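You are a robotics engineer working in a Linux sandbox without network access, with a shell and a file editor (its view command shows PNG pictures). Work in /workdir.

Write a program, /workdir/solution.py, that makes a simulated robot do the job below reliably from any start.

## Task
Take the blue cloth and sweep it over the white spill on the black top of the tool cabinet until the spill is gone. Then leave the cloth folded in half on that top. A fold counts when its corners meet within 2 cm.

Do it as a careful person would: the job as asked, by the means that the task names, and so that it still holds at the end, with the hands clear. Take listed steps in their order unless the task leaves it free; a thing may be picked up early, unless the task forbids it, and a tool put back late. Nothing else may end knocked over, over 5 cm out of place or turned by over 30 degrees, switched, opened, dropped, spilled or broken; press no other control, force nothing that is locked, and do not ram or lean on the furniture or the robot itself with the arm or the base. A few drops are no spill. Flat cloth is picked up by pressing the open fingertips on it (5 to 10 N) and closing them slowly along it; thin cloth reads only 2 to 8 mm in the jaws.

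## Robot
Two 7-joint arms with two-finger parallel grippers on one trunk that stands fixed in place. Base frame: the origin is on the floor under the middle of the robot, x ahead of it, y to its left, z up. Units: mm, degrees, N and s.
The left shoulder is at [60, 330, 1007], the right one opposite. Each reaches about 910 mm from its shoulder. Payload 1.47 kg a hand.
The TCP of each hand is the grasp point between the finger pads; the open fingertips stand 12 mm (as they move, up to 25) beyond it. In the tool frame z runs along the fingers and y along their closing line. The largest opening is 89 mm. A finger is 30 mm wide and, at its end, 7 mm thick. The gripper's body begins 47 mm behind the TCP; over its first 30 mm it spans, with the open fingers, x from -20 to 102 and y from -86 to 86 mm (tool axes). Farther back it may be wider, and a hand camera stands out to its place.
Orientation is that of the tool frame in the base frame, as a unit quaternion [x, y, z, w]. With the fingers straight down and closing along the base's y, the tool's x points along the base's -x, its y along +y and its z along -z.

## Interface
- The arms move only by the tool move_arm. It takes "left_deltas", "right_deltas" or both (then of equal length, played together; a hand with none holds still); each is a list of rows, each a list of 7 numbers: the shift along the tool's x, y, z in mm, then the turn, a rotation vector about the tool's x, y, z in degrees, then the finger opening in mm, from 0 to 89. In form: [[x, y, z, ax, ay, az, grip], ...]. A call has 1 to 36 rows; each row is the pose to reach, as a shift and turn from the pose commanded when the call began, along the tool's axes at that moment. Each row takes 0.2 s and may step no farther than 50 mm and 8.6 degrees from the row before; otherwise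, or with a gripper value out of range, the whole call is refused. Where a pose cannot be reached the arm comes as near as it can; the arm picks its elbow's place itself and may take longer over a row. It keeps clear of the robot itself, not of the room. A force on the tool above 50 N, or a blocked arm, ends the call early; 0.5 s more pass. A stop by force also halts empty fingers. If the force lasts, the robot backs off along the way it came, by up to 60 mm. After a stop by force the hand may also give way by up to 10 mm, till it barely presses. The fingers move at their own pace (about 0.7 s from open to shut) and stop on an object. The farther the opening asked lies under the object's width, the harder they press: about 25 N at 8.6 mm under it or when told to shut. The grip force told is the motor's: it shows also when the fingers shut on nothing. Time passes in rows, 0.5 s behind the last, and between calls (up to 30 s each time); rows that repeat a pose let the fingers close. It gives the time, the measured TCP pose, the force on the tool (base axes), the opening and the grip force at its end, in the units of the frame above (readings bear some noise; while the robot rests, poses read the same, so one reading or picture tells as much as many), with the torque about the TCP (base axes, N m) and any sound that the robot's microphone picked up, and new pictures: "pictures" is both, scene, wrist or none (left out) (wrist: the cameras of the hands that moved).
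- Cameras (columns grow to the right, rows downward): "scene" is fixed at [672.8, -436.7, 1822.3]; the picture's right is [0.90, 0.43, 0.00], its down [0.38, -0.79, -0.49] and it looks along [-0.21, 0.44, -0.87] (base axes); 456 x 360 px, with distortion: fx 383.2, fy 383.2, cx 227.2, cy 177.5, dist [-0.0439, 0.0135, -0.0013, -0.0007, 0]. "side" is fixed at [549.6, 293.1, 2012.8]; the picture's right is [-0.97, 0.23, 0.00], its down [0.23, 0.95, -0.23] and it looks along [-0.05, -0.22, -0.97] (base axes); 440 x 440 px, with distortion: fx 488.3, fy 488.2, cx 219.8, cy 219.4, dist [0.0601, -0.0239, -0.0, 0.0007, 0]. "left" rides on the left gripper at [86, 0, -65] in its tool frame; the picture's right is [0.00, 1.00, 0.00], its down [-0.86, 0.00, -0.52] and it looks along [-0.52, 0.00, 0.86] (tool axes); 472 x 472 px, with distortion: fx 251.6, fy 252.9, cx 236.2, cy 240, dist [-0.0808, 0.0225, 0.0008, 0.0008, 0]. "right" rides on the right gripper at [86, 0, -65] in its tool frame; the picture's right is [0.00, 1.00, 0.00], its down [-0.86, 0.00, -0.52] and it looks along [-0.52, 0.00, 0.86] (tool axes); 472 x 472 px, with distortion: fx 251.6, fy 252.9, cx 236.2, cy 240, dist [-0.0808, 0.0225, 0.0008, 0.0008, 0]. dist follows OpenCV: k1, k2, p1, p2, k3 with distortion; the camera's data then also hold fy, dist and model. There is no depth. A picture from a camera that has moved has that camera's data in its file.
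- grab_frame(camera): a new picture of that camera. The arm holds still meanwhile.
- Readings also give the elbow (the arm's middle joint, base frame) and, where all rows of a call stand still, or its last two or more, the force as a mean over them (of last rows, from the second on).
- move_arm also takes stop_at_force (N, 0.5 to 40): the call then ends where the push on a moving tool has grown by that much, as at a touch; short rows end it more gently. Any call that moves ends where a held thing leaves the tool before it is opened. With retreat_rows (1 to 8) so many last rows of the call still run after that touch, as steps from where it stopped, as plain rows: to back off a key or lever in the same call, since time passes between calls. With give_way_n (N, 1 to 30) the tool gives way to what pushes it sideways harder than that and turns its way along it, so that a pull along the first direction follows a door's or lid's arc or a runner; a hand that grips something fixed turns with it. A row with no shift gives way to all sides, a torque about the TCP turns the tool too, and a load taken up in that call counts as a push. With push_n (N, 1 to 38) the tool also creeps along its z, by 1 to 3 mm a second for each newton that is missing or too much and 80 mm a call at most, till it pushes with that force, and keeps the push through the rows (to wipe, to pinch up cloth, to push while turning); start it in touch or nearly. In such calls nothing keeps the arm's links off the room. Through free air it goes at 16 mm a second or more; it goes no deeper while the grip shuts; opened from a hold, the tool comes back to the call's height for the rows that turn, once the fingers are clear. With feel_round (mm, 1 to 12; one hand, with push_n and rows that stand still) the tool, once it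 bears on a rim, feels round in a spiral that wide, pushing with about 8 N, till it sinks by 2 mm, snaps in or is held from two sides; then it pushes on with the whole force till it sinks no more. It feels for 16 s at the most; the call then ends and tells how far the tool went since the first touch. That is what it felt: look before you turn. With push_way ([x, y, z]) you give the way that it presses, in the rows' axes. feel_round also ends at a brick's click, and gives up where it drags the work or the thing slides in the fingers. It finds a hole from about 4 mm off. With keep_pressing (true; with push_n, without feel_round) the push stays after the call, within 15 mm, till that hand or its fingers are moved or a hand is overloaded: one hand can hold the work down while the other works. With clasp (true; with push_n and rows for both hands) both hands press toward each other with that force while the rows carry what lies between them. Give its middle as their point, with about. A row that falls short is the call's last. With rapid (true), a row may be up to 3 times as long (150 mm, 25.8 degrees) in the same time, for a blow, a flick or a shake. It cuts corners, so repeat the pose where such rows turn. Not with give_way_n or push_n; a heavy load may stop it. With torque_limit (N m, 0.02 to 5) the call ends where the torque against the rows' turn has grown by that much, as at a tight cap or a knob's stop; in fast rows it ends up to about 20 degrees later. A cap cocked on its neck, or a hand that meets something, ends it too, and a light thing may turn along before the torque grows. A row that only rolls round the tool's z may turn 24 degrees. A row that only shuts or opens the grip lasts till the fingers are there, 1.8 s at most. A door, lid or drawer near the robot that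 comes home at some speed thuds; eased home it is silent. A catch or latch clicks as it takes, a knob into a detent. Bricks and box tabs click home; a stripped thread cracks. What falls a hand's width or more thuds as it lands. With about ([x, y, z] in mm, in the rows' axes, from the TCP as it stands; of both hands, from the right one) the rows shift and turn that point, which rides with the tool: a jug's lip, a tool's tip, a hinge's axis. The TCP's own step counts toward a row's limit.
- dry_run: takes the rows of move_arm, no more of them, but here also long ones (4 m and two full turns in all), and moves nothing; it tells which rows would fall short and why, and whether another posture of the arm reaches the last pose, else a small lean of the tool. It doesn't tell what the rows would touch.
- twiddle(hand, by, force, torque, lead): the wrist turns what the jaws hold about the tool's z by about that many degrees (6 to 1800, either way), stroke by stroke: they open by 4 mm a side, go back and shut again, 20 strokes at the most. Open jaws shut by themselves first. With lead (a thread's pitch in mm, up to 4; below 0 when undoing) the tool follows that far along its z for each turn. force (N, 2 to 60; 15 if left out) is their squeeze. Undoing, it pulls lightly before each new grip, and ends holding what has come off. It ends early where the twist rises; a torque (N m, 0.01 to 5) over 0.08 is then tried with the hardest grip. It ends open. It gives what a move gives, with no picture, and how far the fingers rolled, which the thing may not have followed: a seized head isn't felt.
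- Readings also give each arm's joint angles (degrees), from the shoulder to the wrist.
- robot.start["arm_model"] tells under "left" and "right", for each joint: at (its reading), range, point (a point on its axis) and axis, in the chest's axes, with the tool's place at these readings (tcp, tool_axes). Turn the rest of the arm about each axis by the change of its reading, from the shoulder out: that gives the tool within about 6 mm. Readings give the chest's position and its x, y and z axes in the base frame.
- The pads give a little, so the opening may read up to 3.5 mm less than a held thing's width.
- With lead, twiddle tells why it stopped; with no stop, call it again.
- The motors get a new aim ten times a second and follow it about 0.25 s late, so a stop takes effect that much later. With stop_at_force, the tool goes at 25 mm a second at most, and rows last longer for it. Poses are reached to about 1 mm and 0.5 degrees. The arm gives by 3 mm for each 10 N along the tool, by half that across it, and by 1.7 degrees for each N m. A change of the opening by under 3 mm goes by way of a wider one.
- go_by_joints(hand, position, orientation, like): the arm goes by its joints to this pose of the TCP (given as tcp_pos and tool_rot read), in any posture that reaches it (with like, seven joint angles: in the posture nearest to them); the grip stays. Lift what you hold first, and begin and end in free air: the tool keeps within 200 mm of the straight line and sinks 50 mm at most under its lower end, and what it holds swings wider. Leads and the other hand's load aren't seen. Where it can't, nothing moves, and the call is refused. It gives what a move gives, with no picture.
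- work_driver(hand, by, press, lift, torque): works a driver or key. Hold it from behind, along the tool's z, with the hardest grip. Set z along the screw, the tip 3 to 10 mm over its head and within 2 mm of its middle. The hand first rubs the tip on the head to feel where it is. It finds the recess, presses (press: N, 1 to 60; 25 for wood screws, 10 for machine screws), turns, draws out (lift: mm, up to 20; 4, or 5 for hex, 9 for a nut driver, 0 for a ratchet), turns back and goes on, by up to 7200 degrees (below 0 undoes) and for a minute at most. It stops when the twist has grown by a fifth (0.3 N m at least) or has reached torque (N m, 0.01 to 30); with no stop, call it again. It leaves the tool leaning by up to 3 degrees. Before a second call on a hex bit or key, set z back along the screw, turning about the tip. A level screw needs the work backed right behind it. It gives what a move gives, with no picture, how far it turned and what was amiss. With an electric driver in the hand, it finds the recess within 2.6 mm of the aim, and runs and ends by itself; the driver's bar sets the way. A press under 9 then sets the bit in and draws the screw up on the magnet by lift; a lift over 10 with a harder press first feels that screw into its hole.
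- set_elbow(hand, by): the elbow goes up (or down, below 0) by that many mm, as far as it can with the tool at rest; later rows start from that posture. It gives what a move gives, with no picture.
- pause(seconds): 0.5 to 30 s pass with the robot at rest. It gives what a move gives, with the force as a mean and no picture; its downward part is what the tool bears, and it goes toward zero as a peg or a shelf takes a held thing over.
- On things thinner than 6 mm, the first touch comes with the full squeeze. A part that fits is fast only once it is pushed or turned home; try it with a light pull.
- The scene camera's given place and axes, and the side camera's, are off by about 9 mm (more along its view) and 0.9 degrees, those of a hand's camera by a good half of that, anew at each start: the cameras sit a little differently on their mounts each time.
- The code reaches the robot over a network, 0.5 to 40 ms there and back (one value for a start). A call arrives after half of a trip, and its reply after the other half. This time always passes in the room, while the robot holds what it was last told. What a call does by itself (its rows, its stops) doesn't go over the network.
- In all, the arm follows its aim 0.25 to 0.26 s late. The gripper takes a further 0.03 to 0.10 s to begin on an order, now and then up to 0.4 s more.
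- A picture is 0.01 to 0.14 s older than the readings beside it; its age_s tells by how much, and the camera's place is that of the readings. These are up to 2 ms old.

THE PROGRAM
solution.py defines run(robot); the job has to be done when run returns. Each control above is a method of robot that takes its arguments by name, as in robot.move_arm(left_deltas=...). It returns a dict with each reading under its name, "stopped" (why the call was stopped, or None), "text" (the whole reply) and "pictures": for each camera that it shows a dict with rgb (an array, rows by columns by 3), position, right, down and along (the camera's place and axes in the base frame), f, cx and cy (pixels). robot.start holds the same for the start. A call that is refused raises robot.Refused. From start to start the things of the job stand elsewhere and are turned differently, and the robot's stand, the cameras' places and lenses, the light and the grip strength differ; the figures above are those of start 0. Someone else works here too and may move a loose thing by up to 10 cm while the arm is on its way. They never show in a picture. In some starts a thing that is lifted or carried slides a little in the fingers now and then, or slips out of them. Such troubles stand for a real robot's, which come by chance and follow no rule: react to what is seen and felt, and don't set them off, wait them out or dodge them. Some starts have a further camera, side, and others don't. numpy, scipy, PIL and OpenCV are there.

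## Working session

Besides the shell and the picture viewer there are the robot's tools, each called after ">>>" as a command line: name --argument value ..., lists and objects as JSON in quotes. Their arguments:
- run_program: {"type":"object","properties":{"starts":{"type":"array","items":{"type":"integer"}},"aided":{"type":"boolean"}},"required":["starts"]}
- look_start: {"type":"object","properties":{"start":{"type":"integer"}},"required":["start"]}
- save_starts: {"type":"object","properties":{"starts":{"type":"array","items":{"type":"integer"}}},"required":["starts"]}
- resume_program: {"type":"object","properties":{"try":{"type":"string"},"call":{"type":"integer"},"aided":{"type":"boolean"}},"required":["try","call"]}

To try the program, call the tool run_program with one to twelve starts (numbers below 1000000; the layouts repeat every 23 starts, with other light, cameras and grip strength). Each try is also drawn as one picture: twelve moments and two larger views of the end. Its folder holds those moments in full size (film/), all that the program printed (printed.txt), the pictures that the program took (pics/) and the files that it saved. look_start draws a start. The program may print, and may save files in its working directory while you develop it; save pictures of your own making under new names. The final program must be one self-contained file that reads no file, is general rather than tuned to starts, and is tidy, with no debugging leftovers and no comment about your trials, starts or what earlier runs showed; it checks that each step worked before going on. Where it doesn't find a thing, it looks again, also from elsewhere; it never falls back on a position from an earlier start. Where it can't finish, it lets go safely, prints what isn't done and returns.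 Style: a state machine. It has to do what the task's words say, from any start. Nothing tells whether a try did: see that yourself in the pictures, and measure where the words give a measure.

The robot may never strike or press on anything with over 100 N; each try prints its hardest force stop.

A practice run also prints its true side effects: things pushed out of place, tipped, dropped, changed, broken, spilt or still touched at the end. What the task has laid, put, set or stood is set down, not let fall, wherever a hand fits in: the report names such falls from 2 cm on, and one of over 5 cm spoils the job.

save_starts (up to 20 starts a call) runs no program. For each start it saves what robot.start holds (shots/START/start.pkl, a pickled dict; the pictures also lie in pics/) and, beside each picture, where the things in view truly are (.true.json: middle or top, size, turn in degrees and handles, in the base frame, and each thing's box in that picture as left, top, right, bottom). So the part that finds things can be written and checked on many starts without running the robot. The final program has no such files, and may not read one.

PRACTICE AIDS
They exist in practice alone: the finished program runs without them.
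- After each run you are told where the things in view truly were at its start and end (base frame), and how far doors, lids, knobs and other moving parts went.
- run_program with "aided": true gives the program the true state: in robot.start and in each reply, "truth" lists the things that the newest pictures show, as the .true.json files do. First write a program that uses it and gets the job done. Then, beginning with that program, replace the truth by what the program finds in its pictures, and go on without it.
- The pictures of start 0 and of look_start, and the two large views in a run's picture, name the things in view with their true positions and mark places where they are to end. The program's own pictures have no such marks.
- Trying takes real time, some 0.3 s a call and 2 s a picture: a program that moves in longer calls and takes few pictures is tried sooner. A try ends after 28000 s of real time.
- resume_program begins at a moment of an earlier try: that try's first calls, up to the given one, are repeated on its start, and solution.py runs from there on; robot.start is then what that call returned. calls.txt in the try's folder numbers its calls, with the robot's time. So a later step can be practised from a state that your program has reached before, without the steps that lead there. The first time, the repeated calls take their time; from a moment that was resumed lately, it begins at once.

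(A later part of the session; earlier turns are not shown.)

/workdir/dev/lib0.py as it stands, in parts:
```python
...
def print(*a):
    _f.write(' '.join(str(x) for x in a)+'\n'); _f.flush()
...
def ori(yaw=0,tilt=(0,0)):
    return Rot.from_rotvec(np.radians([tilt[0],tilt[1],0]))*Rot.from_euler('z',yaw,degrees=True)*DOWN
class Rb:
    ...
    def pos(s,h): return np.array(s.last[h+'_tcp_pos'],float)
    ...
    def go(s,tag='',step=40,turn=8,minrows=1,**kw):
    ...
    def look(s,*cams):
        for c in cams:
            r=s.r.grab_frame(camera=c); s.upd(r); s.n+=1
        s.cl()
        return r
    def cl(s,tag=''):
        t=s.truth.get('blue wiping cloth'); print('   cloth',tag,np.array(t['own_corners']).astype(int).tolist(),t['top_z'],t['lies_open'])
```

View /workdir/dev/m1.png

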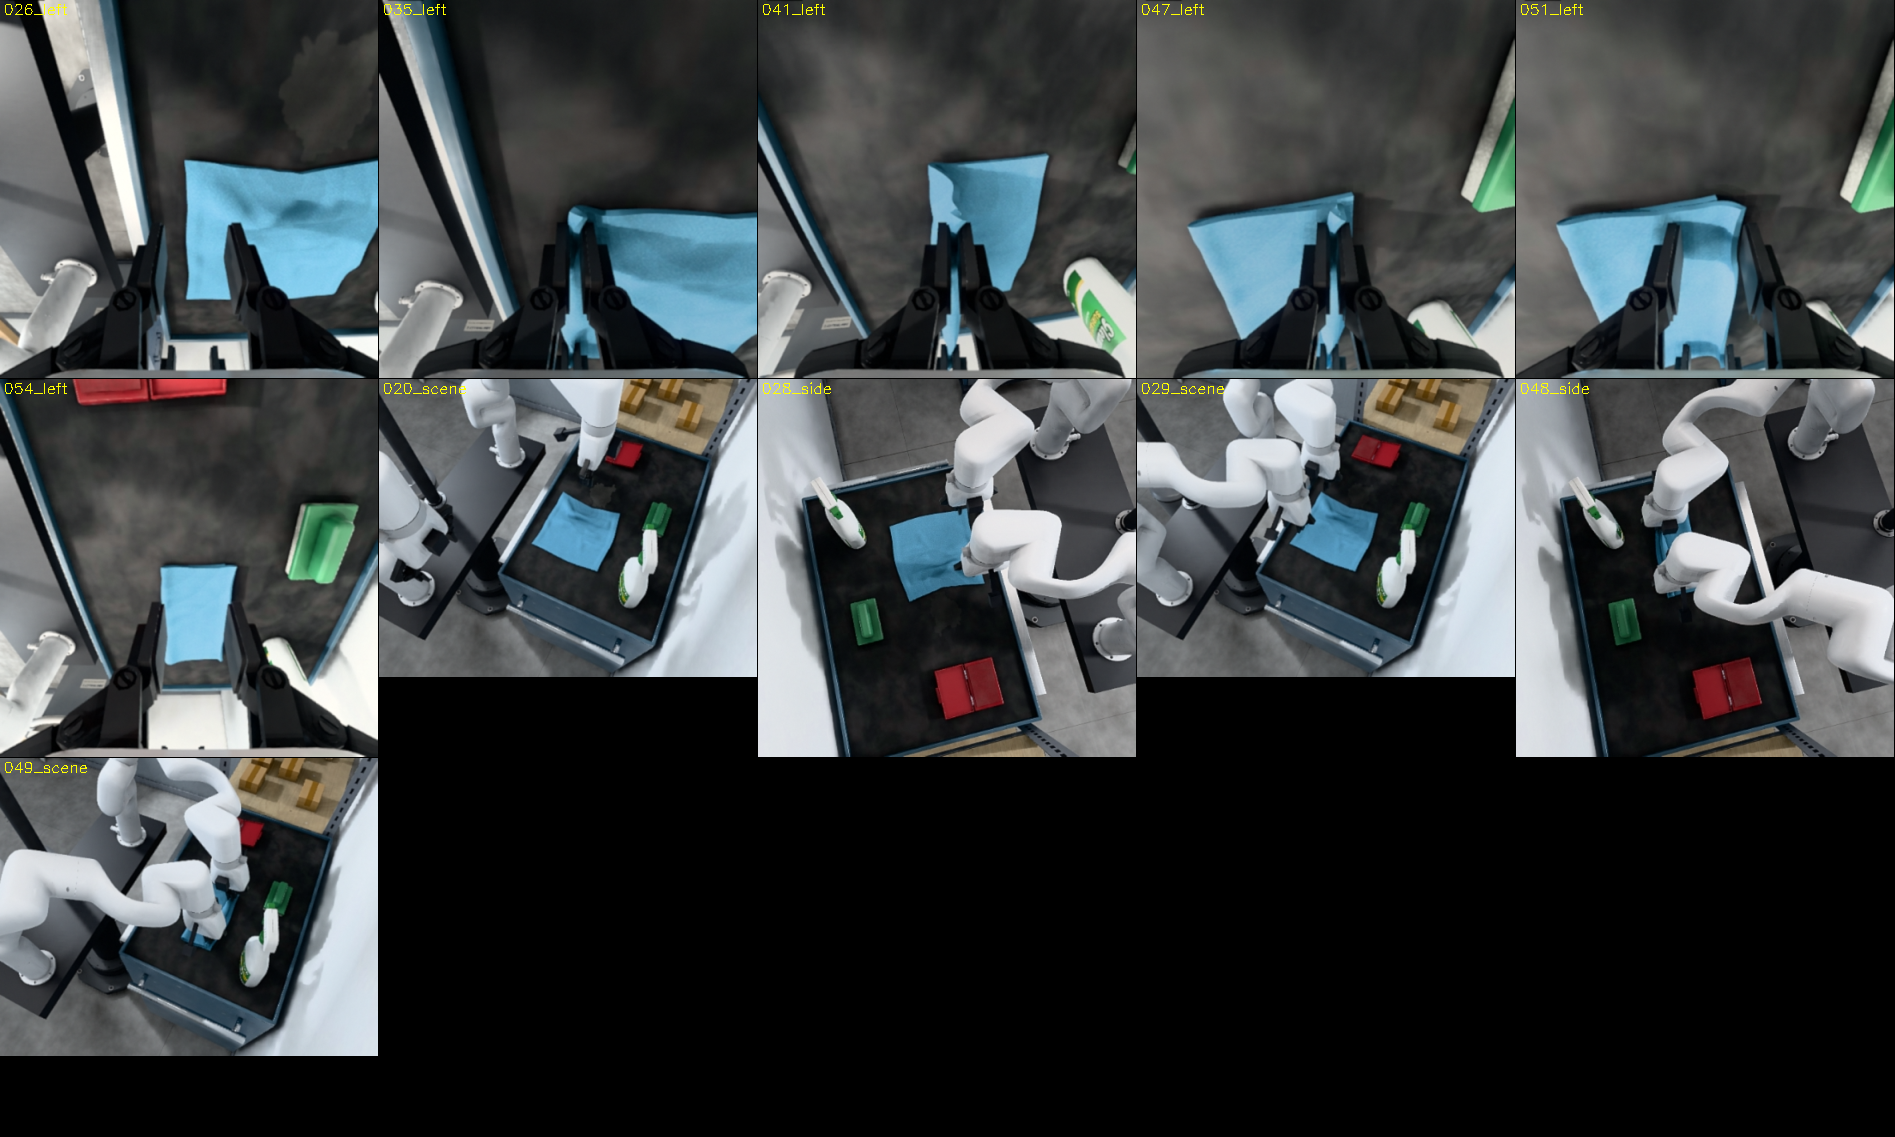

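```bash
cd /workdir; cat > dev/e1.py <<'E'
def run(robot):
    b=Rb(robot); shots=[]
    def snap(tag,*cams):
        for c in cams:
            r=b.look(c); shots.append((tag,c,r['pictures'][c],dict(b.truth),{k:v for k,v in b.last.items() if k!='pictures'}))
        pickle.dump(shots,open('shots.pkl','wb'))
    key=round(robot.start['left_tcp_pos'][1])
    yaw,off,op={87:(-90,(15,0),40),154:(-90,(15,50),40),146:(0,(15,50),36),168:(-90,(15,25),28)}[key]
    c=np.array(b.truth['blue wiping cloth']['centre']); T=np.array(b.truth['tool cabinet top']['top'])
    b.go('up',right=([340,-180,1300],ori(0),0),left=([340,180,1300],ori(0),0))
    b.go('tilt',right=([380,-100,1320],ori(0,(0,-15)),0),left=([380,200,1320],ori(0,(0,-15)),0)); snap('survey','left','right')
    b.go('up',right=([340,-180,1280],ori(0),0),left=([340,180,1280],ori(0),0))
    if yaw:
        b.last=robot.move_arm(left_deltas=[[0,0,0,0,0,-22.5*k,0] for k in range(1,13)],right_deltas=[[0,0,0,0,0,22.5*k,0] for k in range(1,13)]); print(b.last['text'])
        b.go('tilt',right=([430,-60,1320],ori(90,(0,-20)),0),left=([430,200,1320],ori(-90,(10,-20)),0)); snap('over','left','right'); print(b.last['text'])
    b.go('right away',right=([330,-300,1220],ori(-yaw),None))
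    P=c+[*off,0]
    b.go('above',left=[([P[0]-80,P[1]+80,1120],ori(yaw),80),([c[0],c[1]+30,1020],ori(yaw),80)]); snap('cal','left')
    b.go('above',left=([P[0],P[1],1000],ori(yaw),op))
    r=b.go('touch',left=([P[0],P[1],960],None,None),stop_at_force=4,step=4)
    r=b.go('press',left=(None,None,None),push_n=7,minrows=3)
    r=b.go('pinch',left=(None,None,0),push_n=7,minrows=8)
    snap('pinch','left')
    p=b.pos('left')
    S=np.array([T[0]-60,T[1]+40,p[2]])
    for dx in (0,18,-18):
        r=b.go('wipe',left=[(S+d,None,0) for d in ([dx,-55,0],[dx,35,0])],push_n=7,step=12); b.cl()
        r=b.go('wipe',left=(S+[dx,-55,0],None,0),push_n=7,step=12); b.cl()
    r=b.go('wipe',left=([T[0]-218+28+104+off[0],T[1]-130+off[1],p[2]],None,0),push_n=7,step=12)
    snap('wiped','left')
    r=b.go('spread',left=(None,None,op+6),push_n=7,minrows=8)
    p=b.pos('left')
    r=b.go('lift',left=(p+[0,0,30],None,None),step=30)
    c=np.array(b.truth['blue wiping cloth']['centre'])
    if yaw:
        b.go('twin',left=([c[0],c[1]+85,1120],ori(-90,(0,-12)),0),right=([c[0],c[1]-85,1120],ori(90,(0,-12)),0)); snap('twin','left','right')
    else:
        b.go('twin',left=([c[0],c[1]+85,1140],ori(0,(0,-5)),0)); snap('twin','left')
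E
cat dev/lib0.py dev/e1.py > solution.py
```

```text
(no output)
```

>>> run_program --starts '[6,8,13,17]' --aided true

```text
start 6: the program ran to its end; ended at 49 s after 30 calls; force stops 0; side effects: none; picture: runs/007_start6/film.png
truly, at the start (base frame, mm): blue wiping cloth middle [542.0, -117.0, 963.0], its own corners [[437.0, -8.0, 963.0], [432.0, -215.0, 963.0], [641.0, -222.0, 963.0], [646.0, -15.0, 964.0]], 100% lying open; tool cabinet top top [600.0, 70.0, 960.0], turned -90.0 degrees; red ink pad middle [484.0, 300.0, 967.0], turned -90.0 degrees; top tool cabinet drawer middle [501.0, 70.0, 872.0], slid to 0.0 (shut 0.0, open 375.0); ink pad lid middle [557.0, 300.0, 974.0], turned to 170.0 degrees (shut 0.0, open 170.0); spray bottle trigger middle [707.0, -116.0, 1185.0], turned to -0.0 degrees (shut 0.0, open 20.0); spray bottle middle [720.0, -150.0, 1095.0], turned -70.0 degrees; second tool cabinet drawer middle [501.0, 70.0, 779.0], slid to 0.0 (shut 0.0, open 375.0); felt cleaning block middle [680.0, 273.0, 986.0], turned -90.0 degrees
truly, at the end (base frame, mm): blue wiping cloth middle [519.0, -57.0, 964.0], its own corners [[444.0, 67.0, 963.0], [397.0, -136.0, 963.0], [603.0, -170.0, 963.0], [621.0, 37.0, 964.0]], 95% lying open; tool cabinet top top [600.0, 70.0, 960.0], turned -90.0 degrees; spray bottle trigger middle [707.0, -116.0, 1185.0], turned to -0.0 degrees (shut 0.0, open 20.0); spray bottle middle [720.0, -150.0, 1095.0], turned -70.0 degrees; top tool cabinet drawer middle [501.0, 70.0, 872.0], slid to 0.0 (shut 0.0, open 375.0); ink pad lid middle [557.0, 300.0, 974.0], turned to 170.0 degrees (shut 0.0, open 170.0); red ink pad middle [484.0, 300.0, 967.0], turned -90.0 degrees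; felt cleaning block middle [680.0, 273.0, 986.0], turned -90.0 degrees; second tool cabinet drawer middle [501.0, 70.0, 779.0], slid to 0.0 (shut 0.0, open 375.0); third tool cabinet drawer middle [501.0, 70.0, 685.0], slid to 0.0 (shut 0.0, open 375.0)
truly, parts that move: top tool cabinet drawer slides from 0 (shut) to 375 (open) mm: 0 at the start, 0 to 0 on the way, 0 at the end; ink pad lid turns from 0 (shut) to 170 (open) degrees: 170 at the start, 170 to 170 on the way, 170 at the end; spray bottle trigger turns from 0 (shut) to 20 (open) degrees: -0 at the start, -0 to -0 on the way, -0 at the end; second tool cabinet drawer slides from 0 (shut) to 375 (open) mm: 0 at the start, 0 to 0 on the way, 0 at the end; third tool cabinet drawer slides from 0 (shut) to 375 (open) mm: 0 at the start, 0 to 0 on the way, 0 at the end; fourth tool cabinet drawer slides from 0 (shut) to 375 (open) mm: 0 at the start, 0 to 0 on the way, 0 at the end

start 8: the program ran to its end; ended at 50 s after 30 calls; force stops 0; side effects: none; picture: runs/007_start8/film.png
truly, at the start (base frame, mm): blue wiping cloth middle [592.0, -67.0, 963.0], its own corners [[487.0, 42.0, 963.0], [482.0, -166.0, 963.0], [691.0, -172.0, 963.0], [696.0, 35.0, 964.0]], 100% lying open; tool cabinet top top [650.0, 120.0, 960.0], turned -90.0 degrees; red ink pad middle [534.0, 350.0, 967.0], turned -90.0 degrees; top tool cabinet drawer middle [551.0, 120.0, 872.0], slid to 0.0 (shut 0.0, open 375.0); ink pad lid middle [607.0, 350.0, 974.0], turned to 170.0 degrees (shut 0.0, open 170.0); felt cleaning block middle [730.0, 227.0, 986.0], turned -90.0 degrees; spray bottle trigger middle [757.0, -66.0, 1185.0], turned to -0.0 degrees (shut 0.0, open 20.0); second tool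 cabinet drawer middle [551.0, 120.0, 779.0], slid to 0.0 (shut 0.0, open 375.0); spray bottle middle [770.0, -100.0, 1095.0], turned -70.0 degrees
truly, at the end (base frame, mm): blue wiping cloth middle [560.0, -5.0, 964.0], its own corners [[479.0, 118.0, 963.0], [438.0, -86.0, 963.0], [644.0, -120.0, 963.0], [667.0, 87.0, 964.0]], 98% lying open; tool cabinet top top [650.0, 120.0, 960.0], turned -90.0 degrees; spray bottle trigger middle [757.0, -66.0, 1185.0], turned to -0.0 degrees (shut 0.0, open 20.0); spray bottle middle [770.0, -100.0, 1095.0], turned -70.0 degrees; top tool cabinet drawer middle [551.0, 120.0, 872.0], slid to 0.0 (shut 0.0, open 375.0); felt cleaning block middle [730.0, 227.0, 986.0], turned -90.0 degrees; ink pad lid middle [607.0, 350.0, 974.0], turned to 170.0 degrees (shut 0.0, open 170.0); red ink pad middle [534.0, 350.0, 967.0], turned -90.0 degrees; second tool cabinet drawer middle [551.0, 120.0, 779.0], slid to 0.0 (shut 0.0, open 375.0); third tool cabinet drawer middle [551.0, 120.0, 685.0], slid to 0.0 (shut 0.0, open 375.0)
truly, parts that move: top tool cabinet drawer slides from 0 (shut) to 375 (open) mm: 0 at the start, 0 to 0 on the way, 0 at the end; ink pad lid turns from 0 (shut) to 170 (open) degrees: 170 at the start, 170 to 170 on the way, 170 at the end; spray bottle trigger turns from 0 (shut) to 20 (open) degrees: -0 at the start, -0 to -0 on the way, -0 at the end; second tool cabinet drawer slides from 0 (shut) to 375 (open) mm: 0 at the start, 0 to 0 on the way, 0 at the end; third tool cabinet drawer slides from 0 (shut) to 375 (open) mm: 0 at the start, 0 to 0 on the way, 0 at the end; fourth tool cabinet drawer slides from 0 (shut) to 375 (open) mm: 0 at the start, 0 to 0 on the way, 0 at the end

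start 13: the program ran to its end; ended at 44 s after 25 calls; force stops 0; side effects: none; picture: runs/007_start13/film.png
truly, at the start (base frame, mm): blue wiping cloth middle [592.0, -67.0, 963.0], its own corners [[487.0, 42.0, 963.0], [482.0, -166.0, 963.0], [691.0, -172.0, 963.0], [696.0, 35.0, 964.0]], 100% lying open; tool cabinet top top [650.0, 120.0, 960.0], turned -90.0 degrees; red ink pad middle [534.0, 350.0, 967.0], turned -90.0 degrees; top tool cabinet drawer middle [551.0, 120.0, 872.0], slid to 0.0 (shut 0.0, open 375.0); ink pad lid middle [607.0, 350.0, 974.0], turned to 170.0 degrees (shut 0.0, open 170.0); spray bottle trigger middle [757.0, -66.0, 1185.0], turned to -0.0 degrees (shut 0.0, open 20.0); second tool cabinet drawer middle [551.0, 120.0, 779.0], slid to 0.0 (shut 0.0, open 375.0); spray bottle middle [770.0, -100.0, 1095.0], turned -70.0 degrees
truly, at the end (base frame, mm): blue wiping cloth middle [559.0, -8.0, 963.0], its own corners [[472.0, 111.0, 963.0], [440.0, -93.0, 963.0], [648.0, -120.0, 963.0], [666.0, 86.0, 964.0]], 100% lying open; tool cabinet top top [650.0, 120.0, 960.0], turned -90.0 degrees; spray bottle trigger middle [757.0, -66.0, 1185.0], turned to -0.0 degrees (shut 0.0, open 20.0); top tool cabinet drawer middle [551.0, 120.0, 872.0], slid to 0.0 (shut 0.0, open 375.0); felt cleaning block middle [785.0, 140.0, 986.0], turned -90.0 degrees; spray bottle middle [770.0, -100.0, 1095.0], turned -70.0 degrees; ink pad lid middle [607.0, 350.0, 974.0], turned to 170.0 degrees (shut 0.0, open 170.0); red ink pad middle [534.0, 350.0, 967.0], turned -90.0 degrees; second tool cabinet drawer middle [551.0, 120.0, 779.0], slid to 0.0 (shut 0.0, open 375.0)
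truly, parts that move: top tool cabinet drawer slides from 0 (shut) to 375 (open) mm: 0 at the start, 0 to 0 on the way, 0 at the end; ink pad lid turns from 0 (shut) to 170 (open) degrees: 170 at the start, 170 to 170 on the way, 170 at the end; spray bottle trigger turns from 0 (shut) to 20 (open) degrees: -0 at the start, -0 to -0 on the way, -0 at the end; second tool cabinet drawer slides from 0 (shut) to 375 (open) mm: 0 at the start, 0 to 0 on the way, 0 at the end; third tool cabinet drawer slides from 0 (shut) to 375 (open) mm: 0 at the start, 0 to 0 on the way, 0 at the end; fourth tool cabinet drawer slides from 0 (shut) to 375 (open) mm: 0 at the start, 0 to 0 on the way, 0 at the end

start 17: the program ran to its end; ended at 45 s after 30 calls; force stops 0; side effects: none; picture: runs/007_start17/film.png
truly, at the start (base frame, mm): blue wiping cloth middle [592.0, -17.0, 963.0], its own corners [[487.0, 92.0, 963.0], [482.0, -116.0, 963.0], [691.0, -122.0, 963.0], [696.0, 85.0, 964.0]], 100% lying open; tool cabinet top top [650.0, 170.0, 960.0], turned -90.0 degrees; spray bottle trigger middle [757.0, -16.0, 1185.0], turned to -0.0 degrees (shut 0.0, open 20.0); red ink pad middle [534.0, 400.0, 967.0], turned -90.0 degrees; top tool cabinet drawer middle [551.0, 170.0, 872.0], slid to 0.0 (shut 0.0, open 375.0); spray bottle middle [770.0, -50.0, 1095.0], turned -70.0 degrees; ink pad lid middle [607.0, 400.0, 974.0], turned to 170.0 degrees (shut 0.0, open 170.0)
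truly, at the end (base frame, mm): blue wiping cloth middle [563.0, 48.0, 964.0], its own corners [[496.0, 176.0, 963.0], [438.0, -23.0, 963.0], [642.0, -69.0, 963.0], [668.0, 136.0, 966.0]], 96% lying open; tool cabinet top top [650.0, 170.0, 960.0], turned -90.0 degrees; spray bottle trigger middle [757.0, -16.0, 1185.0], turned to -0.0 degrees (shut 0.0, open 20.0); spray bottle middle [770.0, -50.0, 1095.0], turned -70.0 degrees; top tool cabinet drawer middle [551.0, 170.0, 872.0], slid to 0.0 (shut 0.0, open 375.0); felt cleaning block middle [730.0, 263.0, 986.0], turned -90.0 degrees; ink pad lid middle [607.0, 400.0, 974.0], turned to 170.0 degrees (shut 0.0, open 170.0); red ink pad middle [534.0, 400.0, 967.0], turned -90.0 degrees; second tool cabinet drawer middle [551.0, 170.0, 779.0], slid to 0.0 (shut 0.0, open 375.0); third tool cabinet drawer middle [551.0, 170.0, 685.0], slid to 0.0 (shut 0.0, open 375.0)
truly, parts that move: spray bottle trigger turns from 0 (shut) to 20 (open) degrees: -0 at the start, -0 to -0 on the way, -0 at the end; top tool cabinet drawer slides from 0 (shut) to 375 (open) mm: 0 at the start, 0 to 0 on the way, 0 at the end; ink pad lid turns from 0 (shut) to 170 (open) degrees: 170 at the start, 170 to 170 on the way, 170 at the end; second tool cabinet drawer slides from 0 (shut) to 375 (open) mm: 0 at the start, 0 to 0 on the way, 0 at the end; third tool cabinet drawer slides from 0 (shut) to 375 (open) mm: 0 at the start, 0 to 0 on the way, 0 at the end; fourth tool cabinet drawer slides from 0 (shut) to 375 (open) mm: 0 at the start, 0 to 0 on the way, 0 at the end
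```

```bash
cd /workdir; for s in 6 8 13 17; do echo == $s; grep '^\[\|cloth\|reach' runs/007_start$s/log.txt | grep -v '\] wipe\|\] up\|press\|away\|lift' | uniq | cut -c1-150; done; python3 - <<'E'
import pickle,cv2,numpy as np
rows=[]
for s in (6,8,17):
    sh=pickle.load(open(f'runs/007_start{s}/shots.pkl','rb'))
    rows.append(np.hstack([cv2.resize(p['rgb'][:,:,::-1],(270,270),interpolation=cv2.INTER_AREA) for t,c,p,_,_ in sh if t not in('pinch',) and (t,c)!=('survey','right') and (t,c)!=('twin','right')]))
cv2.imwrite('dev/m1.png',np.vstack(rows))
E
```

```text
== 6
[2] tilt t=2.6 left p=[380.6, 199.3, 1318.9] want=[ 380.  200. 1320.] F=[-0.2, -0.4, 2.0] w=0.3 gf=23.3 stop=None
[2] tilt t=2.6 right p=[378.8, -99.3, 1319.7] want=[ 380. -100. 1320.] F=[0.0, 0.9, -0.4] w=0.0 gf=21.6 stop=None
   cloth  [[437, -8, 963], [432, -215, 963], [641, -222, 963], [646, -15, 964]] 965.0 1.0
[6] tilt t=8.2 left p=[428.7, 199.2, 1319.9] want=[ 430.  200. 1320.] F=[-0.5, -0.5, 0.1] w=0.3 gf=22.7 stop=None
[6] tilt t=8.2 right p=[427.8, -60.1, 1316.3] want=[ 430.  -60. 1320.] F=[-0.9, -0.1, -0.3] w=0.0 gf=21.9 stop=None
   cloth  [[437, -8, 963], [432, -215, 963], [641, -222, 963], [646, -15, 964]] 965.0 1.0
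[10] above t=13.2 left p=[542.4, -85.5, 1022.8] want=[ 542.  -87. 1020.] F=[0.1, -0.2, 0.9] w=80.3 gf=0.3 stop=None
   cloth  [[437, -8, 963], [432, -215, 963], [641, -222, 963], [646, -15, 964]] 965.0 1.0
[12] above t=14.1 left p=[557.9, -117.8, 999.3] want=[ 557. -117. 1000.] F=[0.2, -0.9, 0.6] w=39.6 gf=0.1 stop=None
[13] touch t=15.7 left p=[556.7, -118.7, 988.5] want=[ 557. -117.  960.] F=[0.1, -0.4, 1.0] w=39.6 gf=0.0 stop=stopped in row 5 (left hand): the force
[15] pinch t=23.9 left p=[558.0, -118.8, 988.6] want=[ 557.4 -118.8  987.4] F=[-0.4, -0.3, 7.3] w=8.4 gf=11.7 stop=None
   cloth  [[449, -13, 963], [445, -214, 963], [646, -205, 963], [648, -27, 964]] 991.0 0.88
   cloth  [[456, 204, 963], [434, 42, 963], [616, 44, 963], [635, 213, 965]] 997.0 0.65
   cloth  [[450, 181, 963], [419, -21, 963], [624, -32, 963], [634, 146, 965]] 991.0 0.87
   cloth  [[450, 164, 969], [453, 39, 963], [627, 38, 963], [629, 232, 963]] 1003.0 0.65
   cloth  [[451, 165, 966], [432, -8, 963], [634, -38, 963], [648, 152, 964]] 991.0 0.87
   cloth  [[474, 223, 964], [408, 48, 963], [598, 43, 965], [629, 193, 963]] 999.0 0.69
   cloth  [[453, 192, 963], [395, -6, 963], [597, -39, 963], [613, 150, 964]] 988.0 0.87
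   cloth  [[444, 66, 963], [404, -133, 963], [607, -156, 963], [620, 30, 964]] 988.0 0.88
[25] spread t=45.4 left p=[528.0, -61.7, 986.3] want=[528.9 -60.6 988.5] F=[-0.3, 1.0, 5.0] w=45.8 gf=0.0 stop=None
[27] twin t=49.0 left p=[520.5, 28.4, 1120.0] want=[ 519.   28. 1120.] F=[-0.4, 0.5, -0.5] w=0.0 gf=21.6 stop=None
[27] twin t=49.0 right p=[519.3, -142.4, 1120.1] want=[ 519. -142. 1120.] F=[0.3, 0.6, 0.9] w=0.0 gf=21.3 stop=None
   cloth  [[444, 67, 963], [397, -136, 963], [603, -170, 963], [621, 37, 964]] 986.0 0.95
== 8
[2] tilt t=2.5 left p=[380.9, 199.9, 1319.1] want=[ 380.  200. 1320.] F=[-0.3, -0.2, -0.2] w=0.4 gf=16.0 stop=None
[2] tilt t=2.5 right p=[378.2, -100.6, 1318.5] want=[ 380. -100. 1320.] F=[-0.1, -0.7, 0.9] w=0.0 gf=18.0 stop=None
   cloth  [[487, 42, 963], [482, -166, 963], [691, -172, 963], [696, 35, 964]] 965.0 1.0
[6] tilt t=7.8 left p=[430.8, 198.9, 1321.9] want=[ 430.  200. 1320.] F=[0.6, 0.0, 0.3] w=0.4 gf=15.9 stop=None
[6] tilt t=7.8 right p=[428.8, -60.1, 1319.7] want=[ 430.  -60. 1320.] F=[1.6, -0.2, 0.2] w=0.0 gf=17.8 stop=None
   cloth  [[487, 42, 963], [482, -166, 963], [691, -172, 963], [696, 35, 964]] 965.0 1.0
[10] above t=12.8 left p=[591.7, -36.9, 1016.1] want=[ 592.  -37. 1020.] F=[-0.5, -0.6, -0.6] w=79.5 gf=0.1 stop=None
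   cloth  [[487, 42, 963], [482, -166, 963], [691, -172, 963], [696, 35, 964]] 965.0 1.0
[12] above t=14.0 left p=[607.1, -17.5, 1001.5] want=[ 607.  -17. 1000.] F=[0.7, -0.1, 0.6] w=39.7 gf=0.1 stop=None
[13] touch t=15.7 left p=[607.6, -16.7, 988.3] want=[607. -17. 960.] F=[0.3, 0.2, 1.7] w=39.7 gf=0.3 stop=stopped in row 6 (left hand): the force on t
[15] pinch t=24.3 left p=[608.3, -16.3, 988.3] want=[607.9 -16.5 987.5] F=[-1.4, 0.9, 7.6] w=8.0 gf=7.0 stop=None
   cloth  [[506, 46, 963], [484, -155, 963], [691, -165, 963], [680, 37, 964]] 990.0 0.91
   cloth  [[487, 245, 963], [486, 38, 963], [661, 37, 963], [664, 243, 964]] 992.0 0.85
   cloth  [[503, 190, 963], [456, -11, 963], [661, -42, 963], [663, 165, 964]] 990.0 0.91
   cloth  [[500, 187, 963], [475, 63, 963], [672, 34, 963], [680, 240, 964]] 986.0 0.82
   cloth  [[521, 188, 963], [469, -4, 963], [672, -45, 963], [683, 162, 964]] 989.0 0.9
   cloth  [[464, 209, 963], [449, 53, 963], [643, 36, 963], [646, 241, 964]] 996.0 0.83
   cloth  [[485, 188, 963], [436, -9, 963], [640, -44, 963], [646, 163, 964]] 990.0 0.91
   cloth  [[490, 120, 963], [439, -75, 963], [643, -113, 963], [651, 94, 964]] 990.0 0.9
[25] spread t=46.1 left p=[577.7, 38.6, 986.3] want=[578.1  40.7 988.2] F=[-0.5, 0.8, 7.1] w=46.6 gf=0.8 stop=None
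[27] twin t=50.0 left p=[558.9, 80.4, 1118.9] want=[ 560.   80. 1120.] F=[0.4, 0.8, -0.8] w=0.2 gf=18.4 stop=None
[27] twin t=50.0 right p=[560.0, -89.2, 1120.1] want=[ 560.  -90. 1120.] F=[-0.2, 0.7, 0.0] w=0.0 gf=18.3 stop=None
   cloth  [[479, 118, 963], [438, -86, 963], [644, -120, 963], [667, 87, 964]] 979.0 0.98
== 13
[2] tilt t=2.5 left p=[380.1, 201.2, 1322.6] want=[ 380.  200. 1320.] F=[-0.5, 0.2, -0.1] w=0.0 gf=20.4 stop=None
[2] tilt t=2.5 right p=[380.9, -98.2, 1321.3] want=[ 380. -100. 1320.] F=[-0.7, 0.1, 0.5] w=0.0 gf=20.0 stop=None
   cloth  [[487, 42, 963], [482, -166, 963], [691, -172, 963], [696, 35, 964]] 965.0 1.0
[7] above t=7.9 left p=[590.4, -39.3, 1019.0] want=[ 592.  -37. 1020.] F=[-0.5, -1.4, 1.1] w=79.5 gf=0.1 stop=None
   cloth  [[487, 42, 963], [482, -166, 963], [691, -172, 963], [696, 35, 964]] 965.0 1.0
[9] above t=9.2 left p=[606.4, -16.3, 998.0] want=[ 607.  -17. 1000.] F=[0.2, -0.4, 0.3] w=36.2 gf=0.0 stop=None
[10] touch t=10.8 left p=[608.6, -14.9, 988.7] want=[607. -17. 960.] F=[-0.1, 0.2, 2.4] w=36.2 gf=0.1 stop=stopped in row 5 (left hand): the force on 
[12] pinch t=20.7 left p=[608.6, -15.6, 988.6] want=[608.5 -14.9 987.9] F=[-0.1, -1.2, 7.3] w=6.7 gf=11.7 stop=None
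   cloth  [[505, 52, 963], [485, -154, 963], [692, -158, 963], [683, 44, 964]] 978.0 0.93
   cloth  [[468, 217, 963], [468, 53, 963], [676, 52, 963], [660, 255, 964]] 997.0 0.88
   cloth  [[500, 191, 963], [453, -9, 963], [661, -36, 963], [665, 168, 964]] 979.0 0.92
   cloth  [[485, 198, 963], [483, 54, 963], [691, 48, 963], [678, 252, 963]] 1002.0 0.85
   cloth  [[520, 193, 963], [469, -6, 963], [676, -37, 963], [684, 168, 964]] 979.0 0.91
   cloth  [[448, 200, 963], [452, 50, 963], [659, 51, 963], [641, 253, 964]] 1001.0 0.86
   cloth  [[484, 191, 963], [437, -9, 963], [645, -36, 963], [649, 168, 963]] 979.0 0.92
   cloth  [[493, 125, 963], [438, -72, 963], [644, -107, 963], [655, 97, 963]] 979.0 0.91
[22] spread t=40.9 left p=[577.6, 37.6, 986.8] want=[578.4  40.3 988.9] F=[-0.5, -0.1, 6.0] w=42.4 gf=0.0 stop=None
[24] twin t=43.8 left p=[559.5, 77.3, 1138.6] want=[ 559.   77. 1140.] F=[-0.7, -0.1, 0.3] w=0.0 gf=22.9 stop=None
   cloth  [[472, 111, 963], [440, -93, 963], [648, -120, 963], [666, 86, 964]] 976.0 1.0
== 17
[2] tilt t=2.5 left p=[377.7, 199.7, 1319.2] want=[ 380.  200. 1320.] F=[0.9, 0.0, 0.4] w=0.0 gf=22.5 stop=None
[2] tilt t=2.5 right p=[380.3, -99.3, 1322.6] want=[ 380. -100. 1320.] F=[-0.2, 0.6, 0.8] w=0.0 gf=22.5 stop=None
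   cloth  [[487, 92, 963], [482, -116, 963], [691, -122, 963], [696, 85, 964]] 965.0 1.0
[6] tilt t=8.0 left p=[430.2, 200.3, 1318.8] want=[ 430.  200. 1320.] F=[0.2, 0.3, -0.8] w=0.0 gf=22.8 stop=None
[6] tilt t=8.0 right p=[429.9, -57.9, 1320.9] want=[ 430.  -60. 1320.] F=[-0.6, 0.1, -0.5] w=0.0 gf=22.5 stop=None
   cloth  [[487, 92, 963], [482, -116, 963], [691, -122, 963], [696, 85, 964]] 965.0 1.0
[10] above t=13.7 left p=[591.8, 14.4, 1015.7] want=[ 592.   13. 1020.] F=[-0.1, 0.5, -0.6] w=80.0 gf=0.0 stop=None
   cloth  [[487, 92, 963], [482, -116, 963], [691, -122, 963], [696, 85, 964]] 965.0 1.0
[12] above t=14.9 left p=[606.4, 9.0, 1003.8] want=[ 607.    8. 1000.] F=[0.1, -0.5, 0.0] w=28.5 gf=0.0 stop=None
[13] touch t=16.8 left p=[608.3, 6.6, 989.2] want=[607.   8. 960.] F=[-0.5, 1.0, 1.6] w=28.5 gf=0.2 stop=stopped in row 6 (left hand): the force on th
[15] pinch t=20.2 left p=[608.5, 6.2, 988.4] want=[608.3   6.5 988.3] F=[-0.5, 1.9, 7.1] w=4.2 gf=19.2 stop=None
   cloth  [[501, 96, 963], [483, -110, 963], [692, -116, 963], [689, 83, 964]] 989.0 0.94
   cloth  [[478, 226, 963], [464, 130, 964], [672, 120, 963], [658, 323, 964]] 994.0 0.79
   cloth  [[486, 253, 963], [453, 62, 963], [659, 30, 963], [670, 236, 964]] 981.0 0.93
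   cloth  [[496, 210, 965], [476, 133, 965], [684, 114, 963], [669, 320, 964]] 993.0 0.77
   cloth  [[498, 243, 963], [470, 66, 963], [676, 31, 963], [688, 237, 964]] 989.0 0.92
   cloth  [[506, 336, 963], [435, 140, 963], [641, 110, 963], [650, 314, 965]] 983.0 0.87
   cloth  [[492, 273, 963], [431, 75, 963], [634, 29, 963], [653, 235, 964]] 987.0 0.93
   cloth  [[495, 177, 963], [439, -21, 963], [642, -65, 963], [660, 141, 964]] 987.0 0.92
[25] spread t=40.9 left p=[579.0, 63.1, 987.1] want=[579.4  65.  988.4] F=[0.6, 0.3, 5.8] w=34.8 gf=0.1 stop=None
[27] twin t=45.0 left p=[562.6, 132.4, 1121.3] want=[ 563.  133. 1120.] F=[-0.9, -0.4, -0.2] w=0.1 gf=23.1 stop=None
[27] twin t=45.0 right p=[561.4, -38.8, 1121.8] want=[ 563.  -37. 1120.] F=[-0.5, 0.2, -1.0] w=0.0 gf=23.0 stop=None
   cloth  [[496, 176, 963], [438, -23, 963], [642, -69, 963], [668, 136, 966]] 984.0 0.96
```

View /workdir/dev/m1.png

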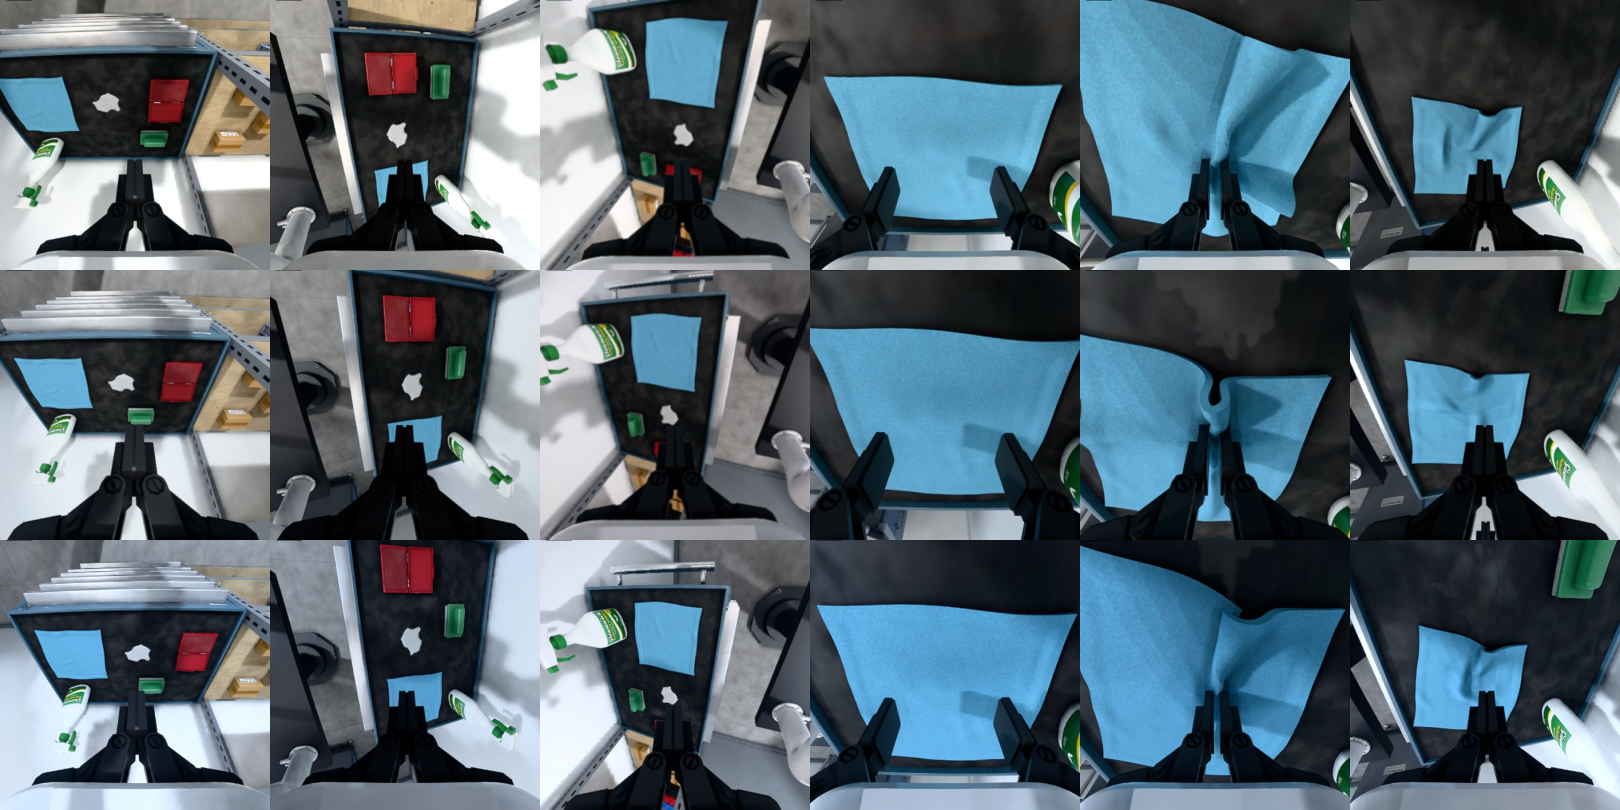

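```bash
cd /workdir; cat > dev/col.py <<'E'
import pickle,json,glob,numpy as np,cv2
from scipy.optimize import least_squares
from scipy.spatial.transform import Rotation as Rot
def proj(p,P,x=np.zeros(6)):
    A=np.array([p['right'],p['down'],p['along']]); c=(np.array(P,float)-p['position'])@A.T-x[3:]
    K=np.array([[p['f'],0,p['cx']],[0,p['fy'],p['cy']],[0,0,1]])
    return cv2.projectPoints(c.reshape(-1,3),x[:3].copy(),np.zeros(3),K,p['dist'])[0].reshape(-1,2)
def samp(p,P):
    uv=proj(p,P).round().astype(int); ok=(uv[:,0]>=0)&(uv[:,0]<472)&(uv[:,1]>=0)&((uv[:,1]<275)|((abs(uv[:,0]-236)<60)&(uv[:,1]<420)))
    return p['rgb'][uv[ok,1],uv[ok,0]].astype(int)
g=lambda x0,x1,y0,y1,z:np.array([[x,y,z] for x in np.linspace(x0,x1,20) for y in np.linspace(y0,y1,20)])
for i in range(0,40,2):
    d=pickle.load(open(f'shots/{i}/start.pkl','rb')); T=[t for t in json.load(open(f'shots/{i}/pics/000_scene.true.json'))['things'] if 'top' in t][0]['top']; o=np.array(T)-[600,120,960]
    p=d['pictures']['left']; q=d['pictures']['right']
    m=lambda a:np.median(a,0).astype(int).tolist() if len(a) else None
    t=samp(p,g(410,490,70,270,960)+o)
    print(i,'cloth',m(samp(p,g(455,600,-140,10,963)+o)),m(samp(q,g(455,600,-140,10,963)+o)),'top',m(t),t.max(),m(samp(q,g(410,490,70,270,960)+o)),'spill',m(samp(p,g(535,545,155,170,961)+o)))
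E
python3 dev/col.py; python3 - <<'E'
import pickle,cv2,numpy as np
rows=[]
for s in (6,8,13,17):
    sh=pickle.load(open(f'/workdir/runs/007_start{s}/shots.pkl','rb'))
    p=[x for x in sh if x[0]=='cal'][0][2]
    rows.append(cv2.resize(np.hstack([p['rgb'][270:350,90:170,::-1],p['rgb'][270:350,310:390,::-1]]),None,fx=4,fy=4,interpolation=cv2.INTER_NEAREST))
cv2.imwrite('/workdir/dev/m1.png',np.vstack([np.hstack(rows[:2]),np.hstack(rows[2:])]))
E
```

```text
0 cloth [101, 166, 194] [113, 175, 205] top [35, 36, 34] 56 [40, 38, 36] spill [189, 190, 185]
2 cloth [110, 179, 225] [101, 179, 228] top [39, 46, 51] 219 [35, 44, 50] spill [198, 207, 218]
4 cloth [101, 175, 217] [91, 152, 185] top [32, 34, 37] 54 [29, 29, 31] spill [198, 203, 208]
6 cloth [114, 186, 221] [110, 178, 212] top [44, 46, 45] 73 [41, 41, 40] spill [224, 226, 223]
8 cloth None [90, 150, 184] top [50, 52, 53] 92 [30, 29, 30] spill [237, 245, 249]
10 cloth [119, 193, 231] [111, 185, 226] top [43, 45, 45] 75 [42, 43, 43] spill [222, 224, 225]
12 cloth [102, 163, 190] [101, 173, 211] top [31, 31, 30] 197 [34, 36, 36] spill [197, 189, 182]
14 cloth [96, 167, 206] [103, 180, 222] top [30, 32, 34] 98 [42, 44, 46] spill [184, 190, 194]
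16 cloth None [95, 181, 238] top [44, 51, 56] 78 [40, 52, 57] spill [215, 231, 239]
18 cloth [133, 215, 255] [117, 194, 240] top [51, 54, 59] 87 [44, 47, 51] spill [240, 248, 255]
20 cloth [118, 200, 254] [91, 165, 210] top [46, 56, 62] 96 [28, 36, 40] spill [216, 235, 252]
22 cloth [117, 194, 230] [104, 181, 215] top [42, 43, 39] 91 [37, 39, 35] spill [217, 219, 215]
24 cloth None [87, 155, 202] top [28, 31, 36] 196 [27, 31, 36] spill [186, 189, 198]
26 cloth [120, 197, 239] [127, 205, 252] top [38, 39, 43] 109 [51, 53, 56] spill [225, 229, 232]
28 cloth [114, 180, 211] [112, 180, 216] top [40, 36, 32] 65 [41, 40, 36] spill [211, 205, 199]
30 cloth [111, 193, 238] [94, 162, 197] top [34, 38, 40] 242 [36, 39, 38] spill [210, 221, 227]
32 cloth [131, 210, 255] [110, 191, 239] top [48, 54, 61] 85 [37, 44, 49] spill [233, 243, 255]
34 cloth [106, 170, 199] [118, 194, 226] top [34, 34, 31] 63 [47, 49, 45] spill [212, 208, 201]
36 cloth [122, 195, 233] [101, 166, 199] top [39, 37, 36] 69 [46, 43, 40] spill [224, 217, 215]
38 cloth [104, 163, 200] [82, 144, 182] top [41, 44, 47] 69 [27, 31, 34] spill [208, 213, 219]
```

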